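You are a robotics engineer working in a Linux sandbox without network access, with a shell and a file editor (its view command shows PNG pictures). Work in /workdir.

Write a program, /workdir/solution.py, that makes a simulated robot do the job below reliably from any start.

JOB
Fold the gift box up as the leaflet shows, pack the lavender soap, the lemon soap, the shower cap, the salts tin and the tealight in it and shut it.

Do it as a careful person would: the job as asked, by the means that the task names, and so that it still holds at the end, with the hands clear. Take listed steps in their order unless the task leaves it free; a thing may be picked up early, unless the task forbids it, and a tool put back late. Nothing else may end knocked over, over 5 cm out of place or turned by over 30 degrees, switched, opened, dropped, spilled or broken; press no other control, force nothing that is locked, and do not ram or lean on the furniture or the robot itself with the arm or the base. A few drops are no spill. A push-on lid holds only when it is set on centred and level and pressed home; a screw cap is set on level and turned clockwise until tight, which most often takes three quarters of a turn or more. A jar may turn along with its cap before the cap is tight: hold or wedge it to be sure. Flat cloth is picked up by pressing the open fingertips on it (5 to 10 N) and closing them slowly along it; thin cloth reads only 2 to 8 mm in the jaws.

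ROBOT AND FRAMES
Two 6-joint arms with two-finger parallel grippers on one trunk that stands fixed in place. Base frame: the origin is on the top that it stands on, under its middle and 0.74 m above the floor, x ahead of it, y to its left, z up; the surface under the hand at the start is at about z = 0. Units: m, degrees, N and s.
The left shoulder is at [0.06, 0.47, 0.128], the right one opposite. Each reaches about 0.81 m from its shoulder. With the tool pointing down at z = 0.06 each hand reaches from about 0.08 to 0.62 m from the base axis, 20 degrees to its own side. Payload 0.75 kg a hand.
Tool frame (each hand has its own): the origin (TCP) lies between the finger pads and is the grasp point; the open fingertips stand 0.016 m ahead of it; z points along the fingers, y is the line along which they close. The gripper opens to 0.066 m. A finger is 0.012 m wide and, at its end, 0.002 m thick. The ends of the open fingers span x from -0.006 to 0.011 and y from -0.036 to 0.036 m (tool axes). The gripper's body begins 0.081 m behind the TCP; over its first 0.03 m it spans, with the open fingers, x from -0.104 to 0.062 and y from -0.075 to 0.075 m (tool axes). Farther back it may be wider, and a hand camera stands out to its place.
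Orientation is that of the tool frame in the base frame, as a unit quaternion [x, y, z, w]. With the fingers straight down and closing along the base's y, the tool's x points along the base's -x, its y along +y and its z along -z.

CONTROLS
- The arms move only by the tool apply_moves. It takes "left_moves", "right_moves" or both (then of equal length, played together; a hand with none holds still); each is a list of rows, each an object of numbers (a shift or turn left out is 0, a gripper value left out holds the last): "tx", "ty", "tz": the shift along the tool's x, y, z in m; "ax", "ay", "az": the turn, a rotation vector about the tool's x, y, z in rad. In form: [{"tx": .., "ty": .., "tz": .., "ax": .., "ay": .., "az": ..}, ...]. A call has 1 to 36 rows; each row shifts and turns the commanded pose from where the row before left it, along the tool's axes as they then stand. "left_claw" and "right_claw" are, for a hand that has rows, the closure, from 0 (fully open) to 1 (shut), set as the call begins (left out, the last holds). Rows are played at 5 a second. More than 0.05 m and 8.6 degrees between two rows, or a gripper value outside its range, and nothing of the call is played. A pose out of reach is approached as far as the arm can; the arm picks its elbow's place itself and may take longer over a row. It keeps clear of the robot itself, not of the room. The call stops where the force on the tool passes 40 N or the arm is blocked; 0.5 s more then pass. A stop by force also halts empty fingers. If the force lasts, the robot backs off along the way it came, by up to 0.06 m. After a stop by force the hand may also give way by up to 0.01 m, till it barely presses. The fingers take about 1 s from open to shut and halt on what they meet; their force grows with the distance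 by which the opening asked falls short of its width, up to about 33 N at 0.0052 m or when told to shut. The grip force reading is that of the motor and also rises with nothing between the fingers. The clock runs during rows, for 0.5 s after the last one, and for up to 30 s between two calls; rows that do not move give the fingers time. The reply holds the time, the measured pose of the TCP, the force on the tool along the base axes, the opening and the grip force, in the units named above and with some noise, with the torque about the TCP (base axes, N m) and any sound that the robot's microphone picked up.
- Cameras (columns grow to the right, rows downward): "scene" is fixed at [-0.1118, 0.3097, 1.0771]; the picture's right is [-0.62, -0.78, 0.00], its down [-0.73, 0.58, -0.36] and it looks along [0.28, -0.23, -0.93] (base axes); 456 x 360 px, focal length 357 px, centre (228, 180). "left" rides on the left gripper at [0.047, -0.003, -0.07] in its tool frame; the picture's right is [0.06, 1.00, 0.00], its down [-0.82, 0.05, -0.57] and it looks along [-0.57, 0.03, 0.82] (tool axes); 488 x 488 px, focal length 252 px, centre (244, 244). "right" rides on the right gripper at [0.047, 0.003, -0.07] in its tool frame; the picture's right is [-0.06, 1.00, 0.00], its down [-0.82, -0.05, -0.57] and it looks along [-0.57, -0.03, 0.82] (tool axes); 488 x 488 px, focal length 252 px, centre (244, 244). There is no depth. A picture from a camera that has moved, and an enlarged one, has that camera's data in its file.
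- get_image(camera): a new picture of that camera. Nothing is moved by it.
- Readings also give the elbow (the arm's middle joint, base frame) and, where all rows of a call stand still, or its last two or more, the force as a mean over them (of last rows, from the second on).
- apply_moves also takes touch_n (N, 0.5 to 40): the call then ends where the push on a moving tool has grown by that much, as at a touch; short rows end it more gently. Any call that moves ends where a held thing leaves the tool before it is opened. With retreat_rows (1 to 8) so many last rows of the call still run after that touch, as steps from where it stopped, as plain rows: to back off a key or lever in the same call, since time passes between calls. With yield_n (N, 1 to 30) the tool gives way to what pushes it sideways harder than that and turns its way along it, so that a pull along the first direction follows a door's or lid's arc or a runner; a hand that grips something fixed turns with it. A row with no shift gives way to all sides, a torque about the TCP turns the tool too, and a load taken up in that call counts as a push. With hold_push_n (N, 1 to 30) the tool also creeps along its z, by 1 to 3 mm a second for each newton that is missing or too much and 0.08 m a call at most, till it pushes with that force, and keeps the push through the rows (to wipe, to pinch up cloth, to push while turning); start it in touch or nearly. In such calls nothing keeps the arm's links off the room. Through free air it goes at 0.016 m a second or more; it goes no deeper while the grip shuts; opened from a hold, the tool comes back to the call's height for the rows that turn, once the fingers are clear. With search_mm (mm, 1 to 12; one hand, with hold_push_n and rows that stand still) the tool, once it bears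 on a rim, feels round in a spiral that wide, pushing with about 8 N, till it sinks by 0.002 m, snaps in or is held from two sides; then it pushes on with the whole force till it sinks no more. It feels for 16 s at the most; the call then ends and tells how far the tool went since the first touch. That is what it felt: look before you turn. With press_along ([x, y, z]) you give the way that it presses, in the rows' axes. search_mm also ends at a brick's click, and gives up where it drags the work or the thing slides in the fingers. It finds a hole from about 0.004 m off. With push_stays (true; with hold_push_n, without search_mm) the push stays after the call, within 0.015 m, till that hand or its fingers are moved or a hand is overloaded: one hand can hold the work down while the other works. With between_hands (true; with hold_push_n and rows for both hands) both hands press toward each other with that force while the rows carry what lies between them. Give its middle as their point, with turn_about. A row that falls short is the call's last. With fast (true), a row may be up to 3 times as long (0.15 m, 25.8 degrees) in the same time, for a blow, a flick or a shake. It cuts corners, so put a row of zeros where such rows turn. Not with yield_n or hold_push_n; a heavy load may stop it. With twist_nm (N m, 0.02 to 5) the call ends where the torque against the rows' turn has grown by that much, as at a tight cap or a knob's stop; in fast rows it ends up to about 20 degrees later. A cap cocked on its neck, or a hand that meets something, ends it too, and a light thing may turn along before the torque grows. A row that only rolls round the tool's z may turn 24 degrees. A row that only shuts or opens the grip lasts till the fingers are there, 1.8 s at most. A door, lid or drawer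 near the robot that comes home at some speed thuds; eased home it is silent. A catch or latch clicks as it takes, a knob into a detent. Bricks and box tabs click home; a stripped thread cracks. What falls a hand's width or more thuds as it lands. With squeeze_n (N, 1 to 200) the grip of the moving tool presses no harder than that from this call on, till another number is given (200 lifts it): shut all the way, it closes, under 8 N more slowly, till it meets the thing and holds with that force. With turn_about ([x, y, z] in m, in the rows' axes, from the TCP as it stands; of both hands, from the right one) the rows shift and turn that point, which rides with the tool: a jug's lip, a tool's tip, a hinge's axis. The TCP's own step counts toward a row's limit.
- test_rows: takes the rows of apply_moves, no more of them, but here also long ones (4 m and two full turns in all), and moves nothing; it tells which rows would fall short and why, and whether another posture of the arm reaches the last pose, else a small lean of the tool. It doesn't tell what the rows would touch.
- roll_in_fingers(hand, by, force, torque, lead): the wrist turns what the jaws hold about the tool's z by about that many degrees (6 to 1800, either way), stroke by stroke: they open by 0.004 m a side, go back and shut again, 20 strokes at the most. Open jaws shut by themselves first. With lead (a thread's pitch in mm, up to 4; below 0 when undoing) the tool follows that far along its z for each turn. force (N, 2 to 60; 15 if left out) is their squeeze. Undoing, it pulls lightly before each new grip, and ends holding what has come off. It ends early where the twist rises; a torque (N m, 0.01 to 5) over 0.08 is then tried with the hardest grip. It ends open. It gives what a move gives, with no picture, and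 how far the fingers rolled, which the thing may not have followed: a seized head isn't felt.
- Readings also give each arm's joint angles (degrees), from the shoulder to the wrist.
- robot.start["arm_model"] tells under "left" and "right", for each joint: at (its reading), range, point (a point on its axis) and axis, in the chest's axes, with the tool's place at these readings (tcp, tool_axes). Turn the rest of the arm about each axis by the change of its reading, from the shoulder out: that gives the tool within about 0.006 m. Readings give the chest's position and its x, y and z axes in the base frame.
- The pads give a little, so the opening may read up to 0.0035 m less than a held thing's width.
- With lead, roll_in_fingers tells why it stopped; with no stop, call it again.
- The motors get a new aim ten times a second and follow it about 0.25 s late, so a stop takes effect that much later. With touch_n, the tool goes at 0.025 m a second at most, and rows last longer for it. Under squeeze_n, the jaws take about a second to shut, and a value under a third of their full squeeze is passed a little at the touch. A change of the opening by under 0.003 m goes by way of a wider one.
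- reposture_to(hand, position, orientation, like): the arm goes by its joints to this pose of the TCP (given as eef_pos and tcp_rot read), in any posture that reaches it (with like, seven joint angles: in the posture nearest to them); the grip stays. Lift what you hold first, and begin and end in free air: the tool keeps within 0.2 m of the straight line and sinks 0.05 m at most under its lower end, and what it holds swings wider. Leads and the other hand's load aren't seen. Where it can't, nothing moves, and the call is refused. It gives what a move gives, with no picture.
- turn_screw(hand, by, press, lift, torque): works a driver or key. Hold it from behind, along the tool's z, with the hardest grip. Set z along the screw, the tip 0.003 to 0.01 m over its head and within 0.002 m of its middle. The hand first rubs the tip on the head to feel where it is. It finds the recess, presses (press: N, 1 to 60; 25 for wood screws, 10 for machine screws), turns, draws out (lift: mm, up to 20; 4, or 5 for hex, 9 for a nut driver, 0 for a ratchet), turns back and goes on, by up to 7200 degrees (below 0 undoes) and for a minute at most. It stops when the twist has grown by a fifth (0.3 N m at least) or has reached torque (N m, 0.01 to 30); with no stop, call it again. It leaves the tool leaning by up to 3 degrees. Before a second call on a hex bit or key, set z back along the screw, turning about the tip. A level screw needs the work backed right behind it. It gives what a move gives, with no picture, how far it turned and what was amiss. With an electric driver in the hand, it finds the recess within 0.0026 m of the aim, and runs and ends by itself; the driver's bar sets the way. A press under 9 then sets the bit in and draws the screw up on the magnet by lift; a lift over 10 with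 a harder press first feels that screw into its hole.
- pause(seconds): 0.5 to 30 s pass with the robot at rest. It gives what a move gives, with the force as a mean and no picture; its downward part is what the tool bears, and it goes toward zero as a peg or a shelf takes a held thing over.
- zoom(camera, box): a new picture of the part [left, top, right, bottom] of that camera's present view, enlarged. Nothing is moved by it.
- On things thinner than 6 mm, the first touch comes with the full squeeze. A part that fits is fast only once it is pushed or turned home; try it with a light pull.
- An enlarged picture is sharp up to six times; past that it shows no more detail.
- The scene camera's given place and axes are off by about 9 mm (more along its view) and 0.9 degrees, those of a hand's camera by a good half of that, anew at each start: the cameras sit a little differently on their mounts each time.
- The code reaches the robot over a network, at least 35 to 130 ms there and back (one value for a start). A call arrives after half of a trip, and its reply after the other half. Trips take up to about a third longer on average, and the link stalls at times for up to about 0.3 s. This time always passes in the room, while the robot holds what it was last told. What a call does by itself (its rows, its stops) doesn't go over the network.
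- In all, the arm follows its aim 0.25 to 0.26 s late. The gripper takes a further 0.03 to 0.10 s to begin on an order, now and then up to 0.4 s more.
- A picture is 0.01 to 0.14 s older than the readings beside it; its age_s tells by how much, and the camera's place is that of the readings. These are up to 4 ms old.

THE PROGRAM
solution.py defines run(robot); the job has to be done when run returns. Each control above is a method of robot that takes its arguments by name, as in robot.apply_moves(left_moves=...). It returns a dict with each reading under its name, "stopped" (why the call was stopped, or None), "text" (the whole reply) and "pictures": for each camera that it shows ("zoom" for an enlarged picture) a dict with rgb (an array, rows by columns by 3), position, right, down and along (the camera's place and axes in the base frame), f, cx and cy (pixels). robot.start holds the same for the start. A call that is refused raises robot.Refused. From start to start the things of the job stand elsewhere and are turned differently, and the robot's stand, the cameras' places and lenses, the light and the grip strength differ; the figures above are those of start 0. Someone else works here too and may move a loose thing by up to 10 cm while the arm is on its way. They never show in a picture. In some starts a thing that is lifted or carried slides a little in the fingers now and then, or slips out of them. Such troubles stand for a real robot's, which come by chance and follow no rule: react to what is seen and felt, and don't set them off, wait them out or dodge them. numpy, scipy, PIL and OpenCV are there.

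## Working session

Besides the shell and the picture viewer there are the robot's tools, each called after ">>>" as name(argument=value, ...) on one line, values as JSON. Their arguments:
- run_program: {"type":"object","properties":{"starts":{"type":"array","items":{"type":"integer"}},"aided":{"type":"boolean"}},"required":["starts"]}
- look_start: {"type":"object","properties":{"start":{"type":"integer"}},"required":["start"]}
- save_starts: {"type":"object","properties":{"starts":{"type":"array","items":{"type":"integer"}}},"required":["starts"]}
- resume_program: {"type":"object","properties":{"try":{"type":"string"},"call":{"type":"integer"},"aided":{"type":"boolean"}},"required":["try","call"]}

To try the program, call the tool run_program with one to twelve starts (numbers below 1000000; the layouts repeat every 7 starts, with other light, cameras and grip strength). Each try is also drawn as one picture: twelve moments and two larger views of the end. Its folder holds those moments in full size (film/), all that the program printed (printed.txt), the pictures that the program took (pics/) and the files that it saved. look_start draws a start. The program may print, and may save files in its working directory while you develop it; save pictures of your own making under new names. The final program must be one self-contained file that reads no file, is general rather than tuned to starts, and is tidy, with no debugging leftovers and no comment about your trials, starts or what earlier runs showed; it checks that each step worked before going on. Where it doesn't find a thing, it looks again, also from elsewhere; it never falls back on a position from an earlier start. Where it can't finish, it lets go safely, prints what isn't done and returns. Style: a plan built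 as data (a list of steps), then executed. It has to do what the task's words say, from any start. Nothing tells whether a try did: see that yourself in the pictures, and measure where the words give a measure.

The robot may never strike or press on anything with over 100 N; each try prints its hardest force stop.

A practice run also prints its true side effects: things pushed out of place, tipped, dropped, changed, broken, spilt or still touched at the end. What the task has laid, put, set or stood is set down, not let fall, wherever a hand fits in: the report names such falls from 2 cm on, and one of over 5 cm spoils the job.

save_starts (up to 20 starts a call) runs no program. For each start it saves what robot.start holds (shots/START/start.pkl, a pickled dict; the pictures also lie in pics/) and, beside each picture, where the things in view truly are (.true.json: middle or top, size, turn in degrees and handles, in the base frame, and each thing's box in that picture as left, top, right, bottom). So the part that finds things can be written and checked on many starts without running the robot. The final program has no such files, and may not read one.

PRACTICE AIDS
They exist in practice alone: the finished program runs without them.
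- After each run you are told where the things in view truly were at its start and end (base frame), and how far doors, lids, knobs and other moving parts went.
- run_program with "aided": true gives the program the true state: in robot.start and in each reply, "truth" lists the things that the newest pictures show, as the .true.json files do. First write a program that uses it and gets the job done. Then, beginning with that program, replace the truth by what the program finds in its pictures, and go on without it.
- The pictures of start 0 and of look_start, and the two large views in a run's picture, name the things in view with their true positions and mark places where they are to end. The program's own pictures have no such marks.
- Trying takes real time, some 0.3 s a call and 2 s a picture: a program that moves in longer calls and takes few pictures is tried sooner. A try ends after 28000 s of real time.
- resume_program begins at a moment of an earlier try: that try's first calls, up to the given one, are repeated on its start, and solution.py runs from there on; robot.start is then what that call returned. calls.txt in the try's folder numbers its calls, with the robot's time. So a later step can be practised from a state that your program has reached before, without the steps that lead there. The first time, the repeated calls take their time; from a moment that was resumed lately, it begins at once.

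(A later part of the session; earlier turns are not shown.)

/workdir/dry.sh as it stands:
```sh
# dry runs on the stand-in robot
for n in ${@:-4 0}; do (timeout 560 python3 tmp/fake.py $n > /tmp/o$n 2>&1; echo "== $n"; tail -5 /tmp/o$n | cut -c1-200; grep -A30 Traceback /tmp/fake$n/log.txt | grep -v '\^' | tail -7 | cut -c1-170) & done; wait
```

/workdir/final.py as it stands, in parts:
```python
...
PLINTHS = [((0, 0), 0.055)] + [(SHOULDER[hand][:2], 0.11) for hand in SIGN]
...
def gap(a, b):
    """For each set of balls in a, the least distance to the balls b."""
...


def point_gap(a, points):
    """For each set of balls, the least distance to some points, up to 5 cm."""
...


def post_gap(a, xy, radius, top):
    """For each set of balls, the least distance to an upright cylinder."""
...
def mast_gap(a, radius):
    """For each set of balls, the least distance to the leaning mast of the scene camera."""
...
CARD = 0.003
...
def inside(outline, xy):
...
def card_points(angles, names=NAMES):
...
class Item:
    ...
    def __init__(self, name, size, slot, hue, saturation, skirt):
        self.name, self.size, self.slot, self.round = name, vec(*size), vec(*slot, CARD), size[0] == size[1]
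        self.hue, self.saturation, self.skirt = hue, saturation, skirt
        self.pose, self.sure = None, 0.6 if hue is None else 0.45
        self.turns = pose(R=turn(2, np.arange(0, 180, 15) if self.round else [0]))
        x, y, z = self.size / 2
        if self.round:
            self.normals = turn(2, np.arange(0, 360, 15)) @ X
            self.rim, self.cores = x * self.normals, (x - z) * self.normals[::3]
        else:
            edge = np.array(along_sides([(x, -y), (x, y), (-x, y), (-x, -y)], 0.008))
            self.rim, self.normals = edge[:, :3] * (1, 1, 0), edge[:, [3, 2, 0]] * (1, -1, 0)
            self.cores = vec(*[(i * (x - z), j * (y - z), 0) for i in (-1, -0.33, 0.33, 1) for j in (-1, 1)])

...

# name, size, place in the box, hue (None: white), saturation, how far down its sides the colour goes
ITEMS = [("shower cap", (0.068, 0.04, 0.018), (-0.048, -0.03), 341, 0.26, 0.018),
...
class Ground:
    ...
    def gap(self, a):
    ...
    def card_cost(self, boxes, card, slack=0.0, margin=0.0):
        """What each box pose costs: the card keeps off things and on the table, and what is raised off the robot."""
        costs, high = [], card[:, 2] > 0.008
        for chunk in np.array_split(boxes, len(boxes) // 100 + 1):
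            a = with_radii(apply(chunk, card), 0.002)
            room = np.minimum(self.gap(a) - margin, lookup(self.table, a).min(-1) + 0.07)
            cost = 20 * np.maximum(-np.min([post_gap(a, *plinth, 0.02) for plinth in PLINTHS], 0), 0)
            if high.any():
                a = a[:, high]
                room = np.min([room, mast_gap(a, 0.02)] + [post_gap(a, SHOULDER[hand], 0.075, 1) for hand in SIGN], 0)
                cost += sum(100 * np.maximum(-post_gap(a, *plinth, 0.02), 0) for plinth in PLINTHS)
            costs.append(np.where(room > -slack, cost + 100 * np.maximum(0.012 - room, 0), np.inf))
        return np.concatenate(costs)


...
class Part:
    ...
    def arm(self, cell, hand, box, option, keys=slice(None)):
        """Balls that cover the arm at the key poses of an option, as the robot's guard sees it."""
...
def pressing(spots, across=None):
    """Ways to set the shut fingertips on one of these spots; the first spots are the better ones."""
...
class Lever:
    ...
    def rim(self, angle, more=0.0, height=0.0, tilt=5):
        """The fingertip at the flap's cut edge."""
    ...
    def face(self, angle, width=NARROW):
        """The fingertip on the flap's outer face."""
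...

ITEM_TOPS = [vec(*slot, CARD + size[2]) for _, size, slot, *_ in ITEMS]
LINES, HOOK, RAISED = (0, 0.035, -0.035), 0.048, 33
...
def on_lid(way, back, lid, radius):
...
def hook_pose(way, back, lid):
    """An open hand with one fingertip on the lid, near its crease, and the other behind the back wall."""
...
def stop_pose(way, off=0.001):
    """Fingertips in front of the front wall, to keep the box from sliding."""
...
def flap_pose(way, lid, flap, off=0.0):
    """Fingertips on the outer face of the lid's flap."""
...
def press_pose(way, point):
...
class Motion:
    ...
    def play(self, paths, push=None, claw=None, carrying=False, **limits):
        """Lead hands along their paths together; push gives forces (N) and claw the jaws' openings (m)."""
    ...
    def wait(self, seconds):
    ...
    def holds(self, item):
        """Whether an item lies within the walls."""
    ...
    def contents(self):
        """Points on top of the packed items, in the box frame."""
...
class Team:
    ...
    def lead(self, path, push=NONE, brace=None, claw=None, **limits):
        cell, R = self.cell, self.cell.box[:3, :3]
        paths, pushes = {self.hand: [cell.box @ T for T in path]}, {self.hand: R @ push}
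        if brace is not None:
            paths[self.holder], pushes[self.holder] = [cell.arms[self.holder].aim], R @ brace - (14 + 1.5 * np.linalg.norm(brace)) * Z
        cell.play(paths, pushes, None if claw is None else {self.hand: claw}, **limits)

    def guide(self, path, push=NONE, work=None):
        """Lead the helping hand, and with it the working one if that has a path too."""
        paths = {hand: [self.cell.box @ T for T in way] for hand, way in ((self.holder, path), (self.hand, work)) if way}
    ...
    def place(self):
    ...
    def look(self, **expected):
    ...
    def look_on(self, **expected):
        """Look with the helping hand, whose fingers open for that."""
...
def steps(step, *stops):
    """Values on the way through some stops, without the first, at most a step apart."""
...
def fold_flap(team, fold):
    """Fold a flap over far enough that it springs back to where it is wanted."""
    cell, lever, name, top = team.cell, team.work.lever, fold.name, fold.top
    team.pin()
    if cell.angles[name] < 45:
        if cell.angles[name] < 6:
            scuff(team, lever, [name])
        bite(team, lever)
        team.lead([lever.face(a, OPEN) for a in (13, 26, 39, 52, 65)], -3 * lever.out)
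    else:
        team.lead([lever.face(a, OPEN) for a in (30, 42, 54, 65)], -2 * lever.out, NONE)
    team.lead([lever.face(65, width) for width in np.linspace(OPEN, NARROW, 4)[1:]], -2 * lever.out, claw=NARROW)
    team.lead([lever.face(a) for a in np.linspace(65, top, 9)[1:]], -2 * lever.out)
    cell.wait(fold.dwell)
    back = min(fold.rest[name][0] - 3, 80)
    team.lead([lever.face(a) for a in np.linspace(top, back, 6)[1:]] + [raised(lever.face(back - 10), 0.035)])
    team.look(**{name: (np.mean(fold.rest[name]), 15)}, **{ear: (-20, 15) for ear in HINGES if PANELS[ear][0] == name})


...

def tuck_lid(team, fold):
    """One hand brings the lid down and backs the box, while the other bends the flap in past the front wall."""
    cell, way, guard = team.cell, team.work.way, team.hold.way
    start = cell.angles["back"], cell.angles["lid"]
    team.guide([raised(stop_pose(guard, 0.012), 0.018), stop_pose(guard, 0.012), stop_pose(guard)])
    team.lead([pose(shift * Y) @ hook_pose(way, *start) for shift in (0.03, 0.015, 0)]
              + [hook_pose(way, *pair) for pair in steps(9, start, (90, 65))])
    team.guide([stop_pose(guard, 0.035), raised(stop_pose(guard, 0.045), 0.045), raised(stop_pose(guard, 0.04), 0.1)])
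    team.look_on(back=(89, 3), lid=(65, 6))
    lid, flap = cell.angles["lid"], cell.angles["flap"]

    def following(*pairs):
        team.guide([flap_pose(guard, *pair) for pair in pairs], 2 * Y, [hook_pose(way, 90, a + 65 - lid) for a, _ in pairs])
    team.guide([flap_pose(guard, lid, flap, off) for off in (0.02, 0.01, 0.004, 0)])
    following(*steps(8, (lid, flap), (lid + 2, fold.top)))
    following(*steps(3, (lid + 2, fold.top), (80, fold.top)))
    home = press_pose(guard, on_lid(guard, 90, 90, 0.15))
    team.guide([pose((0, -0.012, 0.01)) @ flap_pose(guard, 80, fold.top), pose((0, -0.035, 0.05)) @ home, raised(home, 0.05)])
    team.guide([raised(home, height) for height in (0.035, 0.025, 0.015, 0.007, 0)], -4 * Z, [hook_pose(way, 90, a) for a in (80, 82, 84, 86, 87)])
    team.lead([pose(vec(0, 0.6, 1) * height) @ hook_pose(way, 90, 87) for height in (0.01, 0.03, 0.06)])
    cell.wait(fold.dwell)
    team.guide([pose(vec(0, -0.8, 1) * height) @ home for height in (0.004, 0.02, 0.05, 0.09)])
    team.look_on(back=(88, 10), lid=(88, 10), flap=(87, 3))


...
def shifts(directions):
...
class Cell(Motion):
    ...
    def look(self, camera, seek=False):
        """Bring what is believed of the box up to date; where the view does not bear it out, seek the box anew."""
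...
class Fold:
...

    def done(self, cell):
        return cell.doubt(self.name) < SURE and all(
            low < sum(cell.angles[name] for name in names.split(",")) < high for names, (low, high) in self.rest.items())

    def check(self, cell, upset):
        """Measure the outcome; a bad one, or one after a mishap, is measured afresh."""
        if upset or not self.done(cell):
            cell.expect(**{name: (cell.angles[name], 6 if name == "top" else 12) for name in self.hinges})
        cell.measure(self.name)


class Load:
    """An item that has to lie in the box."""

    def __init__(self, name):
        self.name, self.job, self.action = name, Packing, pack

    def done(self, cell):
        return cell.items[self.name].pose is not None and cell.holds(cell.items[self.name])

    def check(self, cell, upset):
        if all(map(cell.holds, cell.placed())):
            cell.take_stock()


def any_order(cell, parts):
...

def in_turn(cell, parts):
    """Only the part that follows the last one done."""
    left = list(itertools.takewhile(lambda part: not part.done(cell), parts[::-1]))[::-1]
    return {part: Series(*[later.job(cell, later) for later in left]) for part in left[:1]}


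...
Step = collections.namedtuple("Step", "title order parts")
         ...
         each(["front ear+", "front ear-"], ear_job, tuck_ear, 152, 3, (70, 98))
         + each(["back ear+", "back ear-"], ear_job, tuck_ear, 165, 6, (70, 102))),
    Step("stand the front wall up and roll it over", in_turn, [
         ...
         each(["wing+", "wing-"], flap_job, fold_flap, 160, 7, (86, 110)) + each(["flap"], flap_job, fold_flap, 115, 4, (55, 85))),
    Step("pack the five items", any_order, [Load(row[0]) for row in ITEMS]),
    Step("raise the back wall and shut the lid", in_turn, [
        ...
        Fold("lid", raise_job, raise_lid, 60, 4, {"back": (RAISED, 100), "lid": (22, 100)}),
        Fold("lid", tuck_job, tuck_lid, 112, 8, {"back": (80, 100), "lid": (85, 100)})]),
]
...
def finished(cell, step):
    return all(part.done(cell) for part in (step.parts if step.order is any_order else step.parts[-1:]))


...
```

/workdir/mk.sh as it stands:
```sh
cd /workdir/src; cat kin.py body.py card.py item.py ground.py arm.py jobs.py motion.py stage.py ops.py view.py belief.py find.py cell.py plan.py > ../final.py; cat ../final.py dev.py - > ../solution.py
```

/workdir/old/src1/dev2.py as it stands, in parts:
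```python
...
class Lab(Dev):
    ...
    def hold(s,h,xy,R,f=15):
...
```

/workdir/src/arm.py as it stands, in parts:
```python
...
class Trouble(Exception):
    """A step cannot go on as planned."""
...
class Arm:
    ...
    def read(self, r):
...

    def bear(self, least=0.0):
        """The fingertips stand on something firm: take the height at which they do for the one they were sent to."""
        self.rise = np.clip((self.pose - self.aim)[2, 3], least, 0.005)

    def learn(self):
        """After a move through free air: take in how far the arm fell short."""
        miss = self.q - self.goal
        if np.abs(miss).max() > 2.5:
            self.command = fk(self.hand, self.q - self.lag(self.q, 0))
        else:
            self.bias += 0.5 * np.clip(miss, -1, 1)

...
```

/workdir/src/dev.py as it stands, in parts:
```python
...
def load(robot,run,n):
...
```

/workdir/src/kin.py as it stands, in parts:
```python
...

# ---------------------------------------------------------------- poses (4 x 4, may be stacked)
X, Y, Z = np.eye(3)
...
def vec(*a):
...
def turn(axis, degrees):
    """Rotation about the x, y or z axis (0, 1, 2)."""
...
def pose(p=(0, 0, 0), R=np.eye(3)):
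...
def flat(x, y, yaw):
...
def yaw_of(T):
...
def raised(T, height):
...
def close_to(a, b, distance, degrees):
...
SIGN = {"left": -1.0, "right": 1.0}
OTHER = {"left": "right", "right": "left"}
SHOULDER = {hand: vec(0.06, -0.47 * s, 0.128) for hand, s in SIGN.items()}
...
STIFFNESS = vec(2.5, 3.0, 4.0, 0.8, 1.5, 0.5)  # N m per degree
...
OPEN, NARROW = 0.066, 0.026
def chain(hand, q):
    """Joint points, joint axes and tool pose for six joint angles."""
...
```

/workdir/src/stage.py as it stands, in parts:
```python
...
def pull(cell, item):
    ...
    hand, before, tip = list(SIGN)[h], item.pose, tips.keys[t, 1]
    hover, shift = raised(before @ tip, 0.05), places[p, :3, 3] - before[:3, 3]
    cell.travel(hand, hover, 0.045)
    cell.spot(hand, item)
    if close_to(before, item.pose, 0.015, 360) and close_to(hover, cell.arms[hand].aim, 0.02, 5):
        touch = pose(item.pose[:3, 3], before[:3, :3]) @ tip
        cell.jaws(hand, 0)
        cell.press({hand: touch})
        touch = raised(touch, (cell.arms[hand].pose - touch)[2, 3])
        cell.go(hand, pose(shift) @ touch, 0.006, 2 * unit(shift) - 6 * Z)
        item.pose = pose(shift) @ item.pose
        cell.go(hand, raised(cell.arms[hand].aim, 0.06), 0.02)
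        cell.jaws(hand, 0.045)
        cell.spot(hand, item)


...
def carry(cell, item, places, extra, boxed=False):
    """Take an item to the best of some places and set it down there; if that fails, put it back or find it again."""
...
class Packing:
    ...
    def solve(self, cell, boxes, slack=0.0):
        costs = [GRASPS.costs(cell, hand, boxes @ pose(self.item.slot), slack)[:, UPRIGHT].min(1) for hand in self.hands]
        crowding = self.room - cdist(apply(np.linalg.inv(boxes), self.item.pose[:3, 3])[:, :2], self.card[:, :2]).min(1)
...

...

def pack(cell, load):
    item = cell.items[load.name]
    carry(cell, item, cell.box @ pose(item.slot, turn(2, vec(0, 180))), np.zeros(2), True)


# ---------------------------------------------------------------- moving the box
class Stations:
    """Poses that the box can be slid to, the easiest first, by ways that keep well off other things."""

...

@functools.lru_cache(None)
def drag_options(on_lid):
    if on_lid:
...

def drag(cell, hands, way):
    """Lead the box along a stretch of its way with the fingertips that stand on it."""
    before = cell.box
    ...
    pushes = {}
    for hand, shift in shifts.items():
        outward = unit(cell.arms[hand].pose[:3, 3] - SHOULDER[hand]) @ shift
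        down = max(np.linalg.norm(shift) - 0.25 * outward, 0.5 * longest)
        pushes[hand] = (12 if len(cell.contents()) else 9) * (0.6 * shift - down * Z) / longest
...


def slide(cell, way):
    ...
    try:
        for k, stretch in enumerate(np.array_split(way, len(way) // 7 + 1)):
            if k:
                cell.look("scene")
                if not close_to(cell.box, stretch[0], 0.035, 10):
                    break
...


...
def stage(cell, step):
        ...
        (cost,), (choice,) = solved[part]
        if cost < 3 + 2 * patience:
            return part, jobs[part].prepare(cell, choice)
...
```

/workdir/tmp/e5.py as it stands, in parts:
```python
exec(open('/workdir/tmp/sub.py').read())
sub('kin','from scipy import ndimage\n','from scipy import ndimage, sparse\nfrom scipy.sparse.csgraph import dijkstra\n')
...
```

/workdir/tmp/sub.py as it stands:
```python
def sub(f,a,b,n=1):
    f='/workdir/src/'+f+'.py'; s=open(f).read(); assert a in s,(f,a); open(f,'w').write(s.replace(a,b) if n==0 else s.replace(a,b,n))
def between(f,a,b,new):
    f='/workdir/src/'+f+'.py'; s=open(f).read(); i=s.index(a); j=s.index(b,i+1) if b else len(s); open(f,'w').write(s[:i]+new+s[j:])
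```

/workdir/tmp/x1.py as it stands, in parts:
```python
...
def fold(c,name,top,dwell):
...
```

```bash
cd /workdir; cp -r src old/src_084; cat > tmp/e6.py <<'E'
exec(open('/workdir/tmp/sub.py').read())
# 1 layout
sub('item','vec(*size), vec(*slot, CARD), size[0] == size[1]','vec(*size), raised(flat(*slot), CARD), size[0] == size[1]')
sub('item','self.pose, self.sure = None, 0.6 if hue is None else 0.45','self.pose, self.sure, self.packings = None, 0.6 if hue is None else 0.45, 0')
between('item','# name, size, place in the box',None,'''# name, size, place and turn in the box, hue (None: white), saturation, how far down its sides the colour goes
ITEMS = [("shower cap", (0.068, 0.04, 0.018), (-0.038, -0.03, 0), 341, 0.26, 0.018),
         ("lavender soap", (0.062, 0.042, 0.02), (-0.046, 0.041, 90), 260, 0.35, 0.02),
         ("lemon soap", (0.062, 0.042, 0.02), (0.046, 0.041, 90), 52, 0.6, 0.02),
         ("salts tin", (0.05, 0.05, 0.02), (0.038, -0.028, 0), 215, 0.55, 0.006),
         ("tealight", (0.038, 0.038, 0.018), (0, 0.043, 0), None, 0, 0)]
''')
sub('jobs','ITEM_TOPS = [vec(*slot, CARD + size[2]) for','ITEM_TOPS = [vec(*slot[:2], CARD + size[2]) for')
sub('stage','boxes @ pose(self.item.slot), slack)','boxes @ self.item.slot, slack)')
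between('stage','def pack(cell, load):','# ------','''def pack(cell, load):
    item = cell.items[load.name]
    places = cell.box @ item.slot @ pose(R=turn(2, np.arange(0, 360, 90 if item.round else 180)))
    item.packings += 1
    carry(cell, item, places, np.zeros(len(places)), True)


''')
sub('plan','165, 6, (70, 102)','165, 6, (70, 96)')
# 2 order
between('plan','''    def done(self, cell):
        return cell.items[self.name].pose''','    def check(self, cell, upset):\n        if all','''    def inside(self, cell):
        return cell.items[self.name].pose is not None and cell.holds(cell.items[self.name])

    def done(self, cell):
        """It lies at its place, which leaves room for the lid's wings; after three tries any place inside will do."""
        item = cell.items[self.name]
        return self.inside(cell) and (item.packings > 2 or any(
            close_to(item.pose, cell.box @ item.slot @ flat(0, 0, half), 0.014, 360 if item.round else 15) for half in (0, 180)))

''')
sub('plan','def in_turn(cell, parts):','''def strays_first(cell, parts):
    """What lies amiss in the box goes first, and the last part waits for all the others."""
    left = [part for part in parts if not part.done(cell)]
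    return any_order(cell, [part for part in left if part.inside(cell)] or [part for part in left if part is not parts[-1]] or left)


def in_turn(cell, parts):''')
sub('plan','Step("pack the five items", any_order,','Step("pack the five items", strays_first,')
sub('plan','(step.parts if step.order is any_order else step.parts[-1:])','(step.parts[-1:] if step.order is in_turn else step.parts)')
sub('plan','"""An item that has to lie in the box."""','"""An item that has to be packed."""')
# 3 drag
between('stage','@functools.lru_cache(None)\ndef drag_options','def drag(cell','''DRAG_ROWS = {"floor": (0, -0.035, 0.045, -0.06), "back": (0.122,), "lid": (0.23, 0.19, 0.27)}


@functools.lru_cache(None)
def drag_options(panel):
    return pressing([(x, y, CARD) for y in DRAG_ROWS[panel] for x in (0, 0.055, -0.055)])


def choose_drag(cell, way):
    """Fingertips that lead the box as far along the way as can be.

    One can shift it, it takes two to turn it; where they can, they keep out of a box that has things in it."""
    lying, boxes = cell.angles["back"] < RAISED, np.r_[cell.box[None], way]
    card = card_points(cell.angles | ({"back": 0, "lid": 0} if lying else {}))
    card = np.r_[card[card[:, 2] > 0.008], cell.contents()]

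    @functools.lru_cache(None)
    def costs(hand, panel):
        part = drag_options(panel)
        return np.where(point_gap(part.balls, card).min(1) > 0.004, np.maximum.accumulate(part.costs(cell, hand, boxes, 0.002)), np.inf)
    outside, astride = ([[(hand, panel), (OTHER[hand], "lid")] for hand in SIGN if lying] for panel in ("back", "floor"))
    singles = [[(hand, "floor")] for hand in SIGN if abs(yaw_of(np.linalg.inv(cell.box) @ way[-1])) < 2]
    choices = [outside] * bool(len(cell.contents())) + [singles + astride + outside]
    for teams, end in itertools.product(choices, range(len(way), 0, -1)):
        for team in sorted(teams, key=lambda team: sum(costs(*member)[end].min() + 1 for member in team)):
            picks = [(hand, drag_options(panel), costs(hand, panel)[end].argmin()) for hand, panel in team]
            if all(np.isfinite(costs(*member)[end].min()) for member in team) and (len(team) == 1 or all(
                    gap(*[part.arm(cell, hand, box, k) for hand, part, k in picks]) > 0.012 for box in boxes[:end + 1:3])):
                return way[:end], {hand: part.keys[k, 1] for hand, part, k in picks}
    raise Trouble("no way to slide the box")


''')
# 7 slide
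sub('stage','''    for hand, shift in shifts.items():
        outward''','''    for hand, shift in shifts.items():
        cell.arms[hand].bear(-0.004, 0.0007)
        outward''')
sub('stage','''np.array_split(way, len(way) // 7 + 1)):
            if k:
                cell.look("scene")
                if not close_to(cell.box, stretch[0], 0.035, 10):''','''np.array_split(way, len(way) // 7 + 1) + [way[-1:]]):
            if k:
                cell.look("scene")
                if close_to(cell.box, way[-1], 0.007, 2 if len(tips) > 1 else 360) or not close_to(cell.box, stretch[0], 0.035, 10):''')
sub('stage','''        touch = raised(touch, (cell.arms[hand].pose - touch)[2, 3])
''','')
between('arm','    def bear(self','    def learn','''    def bear(self, least=0.0, deeper=0.0):
        """The fingertips stand on something firm: take the height at which they do for the one they were sent to."""
        points, axes, T = chain(self.hand, self.q)
        give = (np.cross(axes, T[:3, 3] - points)[:, 2] ** 2 @ np.radians(1 / STIFFNESS)) * max(self.force[2] - 20, 0)
        self.rise = np.clip((self.pose - self.aim)[2, 3] + min(give, 0.002) - deeper, least, 0.005)

''')
sub('ops','''        cell.play(paths, pushes, None if claw is None else {self.hand: claw}, **limits)
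''','''        cell.play(paths, pushes, None if claw is None else {self.hand: claw}, **limits)
        if brace is not None:
            cell.arms[self.holder].bear(-0.003)
''')
# 5 plinths
sub('ground','''                room = np.min([room, mast_gap(a, 0.02)] + [post_gap(a, SHOULDER[hand], 0.075, 1) for hand in SIGN], 0)
                cost += sum(100 * np.maximum(-post_gap(a, *plinth, 0.02), 0) for plinth in PLINTHS)
''','''                room = np.min([room, mast_gap(a, 0.02)] + [post_gap(a, SHOULDER[hand], 0.075, 1) for hand in SIGN]
                              + [post_gap(a, xy, radius - 0.008, 0.045) for xy, radius in PLINTHS], 0)
''')
# 6 jam
sub('ops','''    team.lead([lever.face(65, width) for width''','''    if np.linalg.norm(cell.arms[team.hand].force) > 15 and not close_to(team.place(), lever.face(65, OPEN), 0.007, 90):
        team.lead([lever.face(a, OPEN) for a in (50, 35, 20)] + [lever.rim(25, 0.014)])
        raise Trouble("something holds the flap down")
    team.lead([lever.face(65, width) for width''')
sub('stage','if cost < 3 + 2 * patience:','if cost < 3 - min(cell.setbacks, 2) + 2 * patience:')
# 4 tuck
between('ops','def tuck_lid',None,'''def steer_flap(team, start, top):
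    """One hand brings the lid down and backs the box, while the other bends the flap in past the front wall."""
    cell, way, guard = team.cell, team.work.way, team.hold.way
    team.guide([raised(stop_pose(guard, 0.012), 0.018), stop_pose(guard, 0.012), stop_pose(guard)])
    team.lead([pose(shift * Y) @ hook_pose(way, *start) for shift in (0.03, 0.015, 0)]
              + [hook_pose(way, *pair) for pair in steps(9, start, (90, 65))])
    team.guide([stop_pose(guard, 0.035), raised(stop_pose(guard, 0.045), 0.045), raised(stop_pose(guard, 0.04), 0.1)])
    team.look_on(back=(89, 3), lid=(65, 6))
    lid, flap = cell.angles["lid"], cell.angles["flap"]

    def following(*pairs):
        team.guide([flap_pose(guard, *pair) for pair in pairs], 2 * Y, [hook_pose(way, 90, a + 65 - lid) for a, _ in pairs])
    team.guide([flap_pose(guard, lid, flap, off) for off in (0.02, 0.01, 0.004, 0)])
    following(*steps(8, (lid, flap), (lid + 2, top)))
    following(*steps(3, (lid + 2, top), (80, top)))
    team.guide([pose((0, -0.012, 0.01)) @ flap_pose(guard, 80, top)])


def tuck_lid(team, fold):
    """Get the flap in behind the front wall, unless it is there already, and press the lid home."""
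    cell, way, guard = team.cell, team.work.way, team.hold.way
    home = press_pose(guard, on_lid(guard, 90, 90, 0.15))
    if cell.angles["lid"] < 78:
        steer_flap(team, (cell.angles["back"], cell.angles["lid"]), fold.top)
    else:
        team.lead([pose(shift * Y) @ hook_pose(way, 90, 80) for shift in (0.03, 0.015, 0)])
    team.guide([pose((0, -0.035, 0.05)) @ home, raised(home, 0.05)])
    team.guide([raised(home, height) for height in (0.035, 0.025, 0.015, 0.007, 0)], -(4 + 4 * min(cell.setbacks, 2)) * Z,
               [hook_pose(way, 90, a) for a in (80, 82, 84, 86, 87)])
    team.lead([pose(vec(0, 0.6, 1) * height) @ hook_pose(way, 90, 87) for height in (0.01, 0.03, 0.06)])
    cell.wait(fold.dwell)
    team.guide([pose(vec(0, -0.8, 1) * height) @ home for height in (0.004, 0.02, 0.05, 0.09)])
    team.look_on(back=(88, 10), lid=(88, 10), flap=(87, 3))
''')
sub('plan','{"back": (80, 100), "lid": (85, 100)}','{"back": (80, 100), "back,lid": (176, 200)}')
E
python3 tmp/e6.py && sh mk.sh </dev/null; grep -n "give" src/arm.py; sed -n 96,118p src/kin.py; grep -n "def pose" -A8 src/kin.py; cat tmp/fake.py | head -80
```

```text
77:            give = np.cross(axes, T[:3, 3] - points) @ force / STIFFNESS
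78:            commands.append(fk(self.hand, q + give - self.lag(q, way)))
79:        give = np.cross(axes, T[:3, 3] - points) @ push / STIFFNESS
80:        commands += [fk(self.hand, q + give - self.lag(q, share * way)) for share in (1, 0.4)]
94:        give = (np.cross(axes, T[:3, 3] - points)[:, 2] ** 2 @ np.radians(1 / STIFFNESS)) * max(self.force[2] - 20, 0)
95:        self.rise = np.clip((self.pose - self.aim)[2, 3] + min(give, 0.002) - deeper, least, 0.005)
SIGN = {"left": -1.0, "right": 1.0}
OTHER = {"left": "right", "right": "left"}
SHOULDER = {hand: vec(0.06, -0.47 * s, 0.128) for hand, s in SIGN.items()}
LOW, HIGH = vec(-150, -90, 20, -110, 12, -172), vec(150, 68, 172, 110, 123, 172)
STIFFNESS = vec(2.5, 3.0, 4.0, 0.8, 1.5, 0.5)  # N m per degree
TIP = 0.016
OPEN, NARROW = 0.066, 0.026


def chain(hand, q):
    """Joint points, joint axes and tool pose for six joint angles."""
    s, q = SIGN[hand], np.moveaxis(q, -1, 0)
    R2 = turn(2, s * q[0]) @ turn(1, q[1])
    R3 = R2 @ turn(1, q[2])
    R5 = R3 @ turn(2, s * q[3]) @ turn(1, q[4])
    elbow = SHOULDER[hand] + R2 @ vec(0.06, 0, 0.3)
    wrist = elbow + 0.3 * R3[..., 2]
    shoulder = SHOULDER[hand] + 0 * elbow
    points = np.stack([shoulder, shoulder, elbow, wrist, wrist, wrist], -2)
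    axes = np.stack([s * Z + 0 * elbow, R2[..., 1], R2[..., 1], s * R3[..., 2], R5[..., 1], s * R5[..., 2]], -2)
    return points, axes, pose(wrist + 0.2 * R5[..., 2], R5 @ turn(2, s * q[5]))


59:def pose(p=(0, 0, 0), R=np.eye(3)):
60-    T = np.zeros(np.broadcast_shapes(np.shape(p)[:-1], np.shape(R)[:-2]) + (4, 4))
61-    T[..., :3, :3], T[..., :3, 3], T[..., 3, 3] = R, p, 1
62-    return T
63-
64-
65-def flat(x, y, yaw):
66-    return pose(np.stack([x, y, 0 * x], -1), turn(2, yaw))
67-
# kinematic stand-in for the robot, to catch coding errors before a real run (recorded survey, then blind trust)
import os; os.environ['OPENBLAS_NUM_THREADS']='1'
import pickle,sys,os,time,json,numpy as np
src=open('/workdir/solution.py').read(); G={}; exec(compile(src,'/workdir/solution.py','exec'),G); globals().update({k:v for k,v in G.items() if not k.startswith('__') and k!='print'})
class Fake:
    class Refused(Exception): pass
    def __init__(s,n):
        d=pickle.load(open(f'/workdir/runs/077_start{n}/survey.pkl','rb')); s.start=d['start']; s.t=0; s.log=list(d['log']); s.last={}
        s.T={h:pose(s.start[h+'_eef_pos'],Rotation.from_quat(s.start[h+'_tcp_rot']).as_matrix()) for h in SIGN}; s.w={h:.0658 for h in SIGN}
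    def reply(s):
        r=dict(t=s.t,stopped=None,text='')
        for h,T in s.T.items():
            r.update({h+'_eef_pos':T[:3,3],h+'_tcp_rot':Rotation.from_matrix(T[:3,:3]).as_quat(),h+'_joint angles':np.insert(ik(h,T),2,0),h+'_force':[0,0,0],h+'_grip_width':s.w[h]})
        return r
    def apply_moves(s,**k):
        text=''
        for h in SIGN:
            rows=k.get(h+'_moves',[]); assert len(rows)<=36
            for r in rows:
                v=[r.get(x,0) for x in ROW]; assert np.linalg.norm(v[:3])<=.05 and np.linalg.norm(v[3:])<=.15
            if rows: n=len(rows); s.T[h]=fk(h,CELL_[0].arms[h].goal)
            if h+'_claw' in k:
                assert rows; s.w[h]=.044 if k.get("squeeze_n")==16 else max(.002,.0658*(1-k[h+"_claw"]))
                if k.get('squeeze_n')==200: text='click click'
        s.t+=n*.2+.6; return dict(s.reply(),text=text)
    def pause(s,seconds): s.t+=seconds; return s.reply()
    def get_image(s,camera):
        if s.log: e=s.log.pop(0); assert e['cam']==camera; s.last[camera]=e['pic']; return dict(pictures={camera:e['pic']},truth=e['truth'])
        return dict(pictures=s.last)
n=int(sys.argv[1]) if len(sys.argv)>1 else 4
os.makedirs(f'/tmp/fake{n}',exist_ok=True); os.chdir(f'/tmp/fake{n}'); os.system('rm -f *')
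CELL_=[]; _i=Cell.__init__; _s=Cell.survey
def init(s,r): _i(s,r); CELL_.append(s)
def survey(s):
    f=f'/tmp/fake_survey{n}.pkl'
    if os.path.exists(f) and len(sys.argv)<3:
        x,P,m,s.free,P2=pickle.load(open(f,'rb')); s.belief.x,s.belief.P=x,P; s.adopt(s.belief); s.ground=Ground(*m)
        for k in P2: s.items[k].pose=P2[k]
        while s.robot.r.log: s.robot.get_image(camera=s.robot.r.log[0]['cam'])
        s.keep()
    else: _s(s); pickle.dump((s.belief.x,s.belief.P,s.ground.maps,s.free,{k:i.pose for k,i in s.items.items()}),open(f,'wb'))
    def after(b,views,chance,seek=False):
        b=copy.deepcopy(b); b.P=np.diag(np.minimum(np.diag(b.P),1e-4*(np.arange(59)<2)+1.*(np.arange(59)>1))); b.x[FOLDS[HINGES.index('lid')]]+=3*(b.x[FOLDS[HINGES.index('lid')]]>84); return Outcome(b,100,100,100)
    Belief.after=after; G['fit_item']=lambda views,item,near,*a:(near,.9); Arm.learn=lambda s:None
Cell.__init__=init; Cell.survey=survey; pickle_dump=pickle.dump
t=time.time(); f=Fake(n); G['run'](f); print('ok sim',round(f.t),'cpu',round(time.time()-t,1))
```

```bash
cd /workdir; sh dry.sh 4 2; for n in 4 2; do grep -c SLIDE /tmp/fake$n/log.txt; grep -e PART -e '!!!' -e GRASP -e PULL /tmp/fake$n/log.txt | cut -d' ' -f2-4 | tr '\n' '|'; echo; done
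```

```text
== 4
The box is folded, packed and shut.
ok sim 892 cpu 31.4
== 2
The box is folded, packed and shut.
ok sim 1059 cpu 54.7
6
side+ fold_flap 16|side- fold_flap 44|front ear+ tuck_ear|back ear+ tuck_ear|front ear- tuck_ear|back ear- tuck_ear|lemon soap left|salts tin left|front stand_front 177|front roll_front 202|flap fold_flap 221|wing+ fold_flap 247|wing- fold_flap 273|lavender soap pack|lavender soap left|lemon soap pack|lemon soap left|shower cap pack|shower cap left|salts tin pack|salts tin left|tealight pack 369|tealight left to|back crease_back 387|lid raise_lid 402|lid tuck_lid 422|The box is|
15
tealight right to|side- fold_flap 38|lemon soap right|side+ fold_flap 86|front ear- tuck_ear|back ear- tuck_ear|salts tin right|front ear+ tuck_ear|back ear+ tuck_ear|lavender soap 72|lavender soap right|tealight right to|lemon soap right|front stand_front 268|front roll_front 293|wing- fold_flap 313|wing+ fold_flap 342|flap fold_flap 369|lavender soap pack|lavender soap right|lemon soap pack|lemon soap right|salts tin pack|salts tin right|shower cap pack|shower cap right|tealight pack 455|tealight right to|back crease_back 483|lid raise_lid 498|lid tuck_lid 518|The box is|
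```

>>> run_program(starts=[13,15,19,17], aided=true)

```text
start 13: the program ran to its end; ended at 1126 s after 493 calls; force stops 0; side effects: none; picture: runs/085_start13/film.png
truly, at the start (base frame, m): gift box middle [0.168, -0.202, 0.002], turned 2.0 degrees; lavender soap middle [0.171, 0.356, 0.01], turned 118.0 degrees; gift box inside top [0.168, -0.2, 0.003], turned 2.0 degrees; lemon soap middle [0.089, 0.291, 0.01], turned 177.0 degrees; shower cap middle [0.256, 0.416, 0.009], turned 179.0 degrees; salts tin middle [0.187, 0.232, 0.01], turned 62.0 degrees; tealight middle [0.293, 0.212, 0.009], turned 121.0 degrees; gift box right lid wing middle [0.279, 0.037, 0.002], turned to 0.0 degrees (shut 90.0, open 0.0); gift box right back ear middle [0.292, -0.08, 0.002], turned to 0.0 degrees (shut 90.0, open 0.0); gift box lid middle [0.161, 0.029, 0.002], turned to 0.0 degrees (shut 90.0, open 0.0); gift box back wall middle [0.164, -0.083, 0.002], turned to -0.0 degrees (shut 90.0, open 0.0); gift box lid flap middle [0.157, 0.138, 0.002], turned to 0.0 degrees (shut 90.0, open 0.0); gift box right side middle [0.296, -0.198, 0.002], turned to 0.0 degrees (shut 90.0, open 0.0); gift box left lid wing middle [0.043, 0.029, 0.002], turned to 0.0 degrees (shut 90.0, open 0.0); gift box left back ear middle [0.037, -0.088, 0.002], turned to 0.0 degrees (shut 90.0, open 0.0); gift box right front ear middle [0.3, -0.315, 0.002], turned to -0.0 degrees (shut 90.0, open 0.0)
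truly, at the end (base frame, m): gift box wall top middle [0.177, -0.141, 0.055], turned to 80.9 degrees (shut 90.0, open 0.0); gift box inner wall middle [0.178, -0.137, 0.03], turned to 98.2 degrees (shut 90.0, open 0.0)
truly, parts that move: gift box right lid wing turns from 90 (shut) to 0 (open) degrees: 0 at the start, 0 to 153.1 on the way, 89.5 at the end; gift box right back ear turns from 90 (shut) to 0 (open) degrees: 0 at the start, -27.9 to 164.3 on the way, 89.6 at the end; gift box lid turns from 90 (shut) to 0 (open) degrees: 0 at the start, -4.4 to 93.6 on the way, 93.6 at the end; gift box back wall turns from 90 (shut) to 0 (open) degrees: -0 at the start, -0.1 to 90.5 on the way, 87.7 at the end; gift box lid flap turns from 90 (shut) to 0 (open) degrees: 0 at the start, 0 to 116.1 on the way, 86.2 at the end; gift box right side turns from 90 (shut) to 0 (open) degrees: 0 at the start, 0 to 146.9 on the way, 89.5 at the end; gift box left lid wing turns from 90 (shut) to 0 (open) degrees: 0 at the start, 0 to 152.7 on the way, 89.9 at the end; gift box left back ear turns from 90 (shut) to 0 (open) degrees: 0 at the start, -34.1 to 162.5 on the way, 89.5 at the end
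pack the five items: stopped in row 8 (left hand): the held thing left the tool; the commanded pose is now the measured one
The box is folded, packed and shut.

start 15: the program ran to its end; ended at 1154 s after 515 calls; force stops 0; side effects: none; picture: runs/085_start15/film.png
truly, at the start (base frame, m): gift box middle [0.151, -0.222, 0.002], turned 4.0 degrees; lavender soap middle [0.271, 0.378, 0.01], turned 110.0 degrees; gift box inside top [0.15, -0.22, 0.003], turned 4.0 degrees; lemon soap middle [0.108, 0.326, 0.01], turned -141.0 degrees; shower cap middle [0.199, 0.511, 0.009], turned 153.0 degrees; salts tin middle [0.151, 0.215, 0.01], turned 77.0 degrees; tealight middle [0.241, 0.302, 0.009], turned 86.0 degrees; gift box right front ear middle [0.287, -0.33, 0.002], turned to -0.0 degrees (shut 90.0, open 0.0); gift box inner wall middle [0.163, -0.399, 0.002], turned to -0.0 degrees (shut 90.0, open 0.0); gift box wall top middle [0.161, -0.37, 0.002], turned to -0.0 degrees (shut 90.0, open 0.0); gift box front wall middle [0.159, -0.34, 0.002], turned to -0.0 degrees (shut 90.0, open 0.0); gift box right side middle [0.278, -0.213, 0.002], turned to 0.0 degrees (shut 90.0, open 0.0); gift box lid flap middle [0.126, 0.117, 0.002], turned to 0.0 degrees (shut 90.0, open 0.0); gift box left front ear middle [0.031, -0.348, 0.002], turned to -0.0 degrees (shut 90.0, open 0.0); gift box right lid wing middle [0.251, 0.02, 0.002], turned to 0.0 degrees (shut 90.0, open 0.0); gift box right back ear middle [0.27, -0.096, 0.002], turned to 0.0 degrees (shut 90.0, open 0.0)
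truly, at the end (base frame, m): gift box wall top middle [0.202, -0.159, 0.055], turned to 81.7 degrees (shut 90.0, open 0.0); gift box front wall middle [0.201, -0.162, 0.028], turned to 89.5 degrees (shut 90.0, open 0.0); gift box lid flap middle [0.204, -0.151, 0.031], turned to 87.1 degrees (shut 90.0, open 0.0)
truly, parts that move: gift box right front ear turns from 90 (shut) to 0 (open) degrees: -0 at the start, -26.2 to 152.2 on the way, 89.6 at the end; gift box inner wall turns from 90 (shut) to 0 (open) degrees: -0 at the start, -0 to 109.4 on the way, 97.4 at the end; gift box wall top turns from 90 (shut) to 0 (open) degrees: -0 at the start, -0 to 97.8 on the way, 81.7 at the end; gift box front wall turns from 90 (shut) to 0 (open) degrees: -0 at the start, -0 to 90.5 on the way, 89.5 at the end; gift box right side turns from 90 (shut) to 0 (open) degrees: 0 at the start, 0 to 145.7 on the way, 89.4 at the end; gift box lid flap turns from 90 (shut) to 0 (open) degrees: 0 at the start, 0 to 118.9 on the way, 87.1 at the end; gift box left front ear turns from 90 (shut) to 0 (open) degrees: -0 at the start, -52.2 to 152.1 on the way, 89.6 at the end; gift box right lid wing turns from 90 (shut) to 0 (open) degrees: 0 at the start, 0 to 157.5 on the way, 92.3 at the end
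The box is folded, packed and shut.

start 19: the program ran to its end; ended at 1482 s after 577 calls; force stops 0; side effects: none; picture: runs/085_start19/film.png
truly, at the start (base frame, m): gift box middle [0.124, 0.208, 0.002], turned 151.0 degrees; gift box inside top [0.123, 0.206, 0.003], turned 151.0 degrees; lemon soap middle [0.263, -0.229, 0.01], turned -5.0 degrees; shower cap middle [0.236, -0.352, 0.009], turned 2.0 degrees; salts tin middle [0.196, -0.109, 0.01], turned -120.0 degrees; tealight middle [0.018, -0.215, 0.009], turned -128.0 degrees; socket cup middle [0.32, -0.11, 0.018], turned -98.0 degrees; gift box left back ear middle [0.179, 0.043, 0.002], turned to 0.0 degrees (shut 90.0, open 0.0); gift box left side middle [0.236, 0.146, 0.002], turned to 0.0 degrees (shut 90.0, open 0.0); gift box left lid wing middle [0.113, -0.055, 0.002], turned to 0.0 degrees (shut 90.0, open 0.0); leaflet middle [0.462, 0.185, 0.133], turned -82.0 degrees; gift box back wall middle [0.067, 0.104, 0.002], turned to -0.0 degrees (shut 90.0, open 0.0); gift box left front ear middle [0.293, 0.249, 0.002], turned to -0.0 degrees (shut 90.0, open 0.0); gift box lid middle [0.012, 0.005, 0.002], turned to 0.0 degrees (shut 90.0, open 0.0); gift box front wall middle [0.181, 0.311, 0.002], turned to -0.0 degrees (shut 90.0, open 0.0); gift box lid flap middle [-0.04, -0.09, 0.002], turned to 0.0 degrees (shut 90.0, open 0.0)
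truly, at the end (base frame, m): gift box middle [0.17, 0.046, 0.002], turned 172.0 degrees; lavender soap middle [0.327, -0.308, 0.01], turned 1.0 degrees; gift box inside top [0.169, 0.044, 0.003], turned 172.0 degrees; lemon soap middle [0.489, -0.328, 0.01], turned 1.0 degrees; shower cap middle [0.41, -0.387, 0.009], turned 1.0 degrees; salts tin middle [0.409, -0.288, 0.01], turned -165.0 degrees; tealight middle [0.387, -0.458, 0.009], turned 112.0 degrees; gift box lid flap middle [0.122, -0.291, 0.002], turned to 0.1 degrees (shut 90.0, open 0.0); gift box left lid wing middle [0.254, -0.203, 0.002], turned to 0.4 degrees (shut 90.0, open 0.0); leaflet middle [0.462, 0.185, 0.133], turned -82.0 degrees; gift box wall top middle [0.187, 0.169, 0.047], turned to 34.4 degrees (shut 90.0, open 0.0); gift box inner wall middle [0.184, 0.145, 0.059], turned to 72.7 degrees (shut 90.0, open 0.0); gift box lid middle [0.137, -0.183, 0.002], turned to -0.0 degrees (shut 90.0, open 0.0); gift box front wall middle [0.185, 0.153, 0.022], turned to 51.8 degrees (shut 90.0, open 0.0); socket cup middle [0.32, -0.11, 0.018], turned -98.0 degrees
truly, parts that move: gift box left back ear turns from 90 (shut) to 0 (open) degrees: 0 at the start, -17.6 to 164 on the way, 87.1 at the end; gift box left side turns from 90 (shut) to 0 (open) degrees: 0 at the start, 0 to 142.5 on the way, 85.2 at the end; gift box left lid wing turns from 90 (shut) to 0 (open) degrees: 0 at the start, 0 to 0.7 on the way, 0.4 at the end; gift box back wall turns from 90 (shut) to 0 (open) degrees: -0 at the start, -0 to 0.3 on the way, -0 at the end; gift box left front ear turns from 90 (shut) to 0 (open) degrees: -0 at the start, -17.6 to 153.4 on the way, 88.3 at the end; gift box lid turns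 from 90 (shut) to 0 (open) degrees: 0 at the start, -0.3 to 0 on the way, -0 at the end; gift box front wall turns from 90 (shut) to 0 (open) degrees: -0 at the start, -0 to 91.4 on the way, 51.8 at the end; gift box lid flap turns from 90 (shut) to 0 (open) degrees: 0 at the start, 0 to 0.3 on the way, 0.1 at the end
Stopped (it did not work in 8 more tries). Not done: stand the front wall up and roll it over; fold the lid's wings and flap up; pack the five items; raise the back wall and shut the lid.

start 17: the program ran to its end; ended at 1330 s after 598 calls; force stops 0; side effects: none; picture: runs/085_start17/film.png
truly, at the start (base frame, m): gift box middle [0.202, -0.157, 0.002], turned -30.0 degrees; lavender soap middle [0.125, 0.351, 0.01], turned 108.0 degrees; gift box inside top [0.203, -0.155, 0.003], turned -30.0 degrees; lemon soap middle [0.158, 0.256, 0.01], turned -164.0 degrees; shower cap middle [0.273, 0.477, 0.009], turned 134.0 degrees; salts tin middle [0.063, 0.103, 0.01], turned 71.0 degrees; tealight middle [0.318, 0.235, 0.009], turned 76.0 degrees; gift box lid middle [0.318, 0.043, 0.002], turned to 0.0 degrees (shut 90.0, open 0.0); gift box back wall middle [0.262, -0.055, 0.002], turned to -0.0 degrees (shut 90.0, open 0.0); gift box left lid wing middle [0.218, 0.105, 0.002], turned to 0.0 degrees (shut 90.0, open 0.0); gift box left back ear middle [0.151, 0.009, 0.002], turned to 0.0 degrees (shut 90.0, open 0.0); gift box right lid wing middle [0.422, -0.013, 0.002], turned to 0.0 degrees (shut 90.0, open 0.0); gift box lid flap middle [0.373, 0.137, 0.002], turned to 0.0 degrees (shut 90.0, open 0.0); gift box right back ear middle [0.372, -0.119, 0.002], turned to 0.0 degrees (shut 90.0, open 0.0); gift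 box left side middle [0.091, -0.092, 0.002], turned to 0.0 degrees (shut 90.0, open 0.0); gift box right side middle [0.313, -0.221, 0.002], turned to 0.0 degrees (shut 90.0, open 0.0)
truly, at the end (base frame, m): gift box right side middle [0.234, -0.148, 0.028], turned to 89.3 degrees (shut 90.0, open 0.0); gift box wall top middle [0.101, -0.175, 0.055], turned to 81.0 degrees (shut 90.0, open 0.0); gift box inner wall middle [0.103, -0.172, 0.03], turned to 98.1 degrees (shut 90.0, open 0.0)
truly, parts that move: gift box lid turns from 90 (shut) to 0 (open) degrees: 0 at the start, -2.8 to 92.7 on the way, 92.7 at the end; gift box back wall turns from 90 (shut) to 0 (open) degrees: -0 at the start, -0.1 to 90.5 on the way, 87.6 at the end; gift box left lid wing turns from 90 (shut) to 0 (open) degrees: 0 at the start, 0 to 159.3 on the way, 89.5 at the end; gift box left back ear turns from 90 (shut) to 0 (open) degrees: 0 at the start, -31.3 to 163.7 on the way, 90.1 at the end; gift box right lid wing turns from 90 (shut) to 0 (open) degrees: 0 at the start, 0 to 146.7 on the way, 88 at the end; gift box lid flap turns from 90 (shut) to 0 (open) degrees: 0 at the start, 0 to 112.6 on the way, 87.1 at the end; gift box right back ear turns from 90 (shut) to 0 (open) degrees: 0 at the start, -32.8 to 164.3 on the way, 89.5 at the end; gift box left side turns from 90 (shut) to 0 (open) degrees: 0 at the start, 0 to 147.6 on the way, 89.3 at the end
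stand the front wall up and roll it over: the lemon soap is not in the fingers
The box is folded, packed and shut.
```

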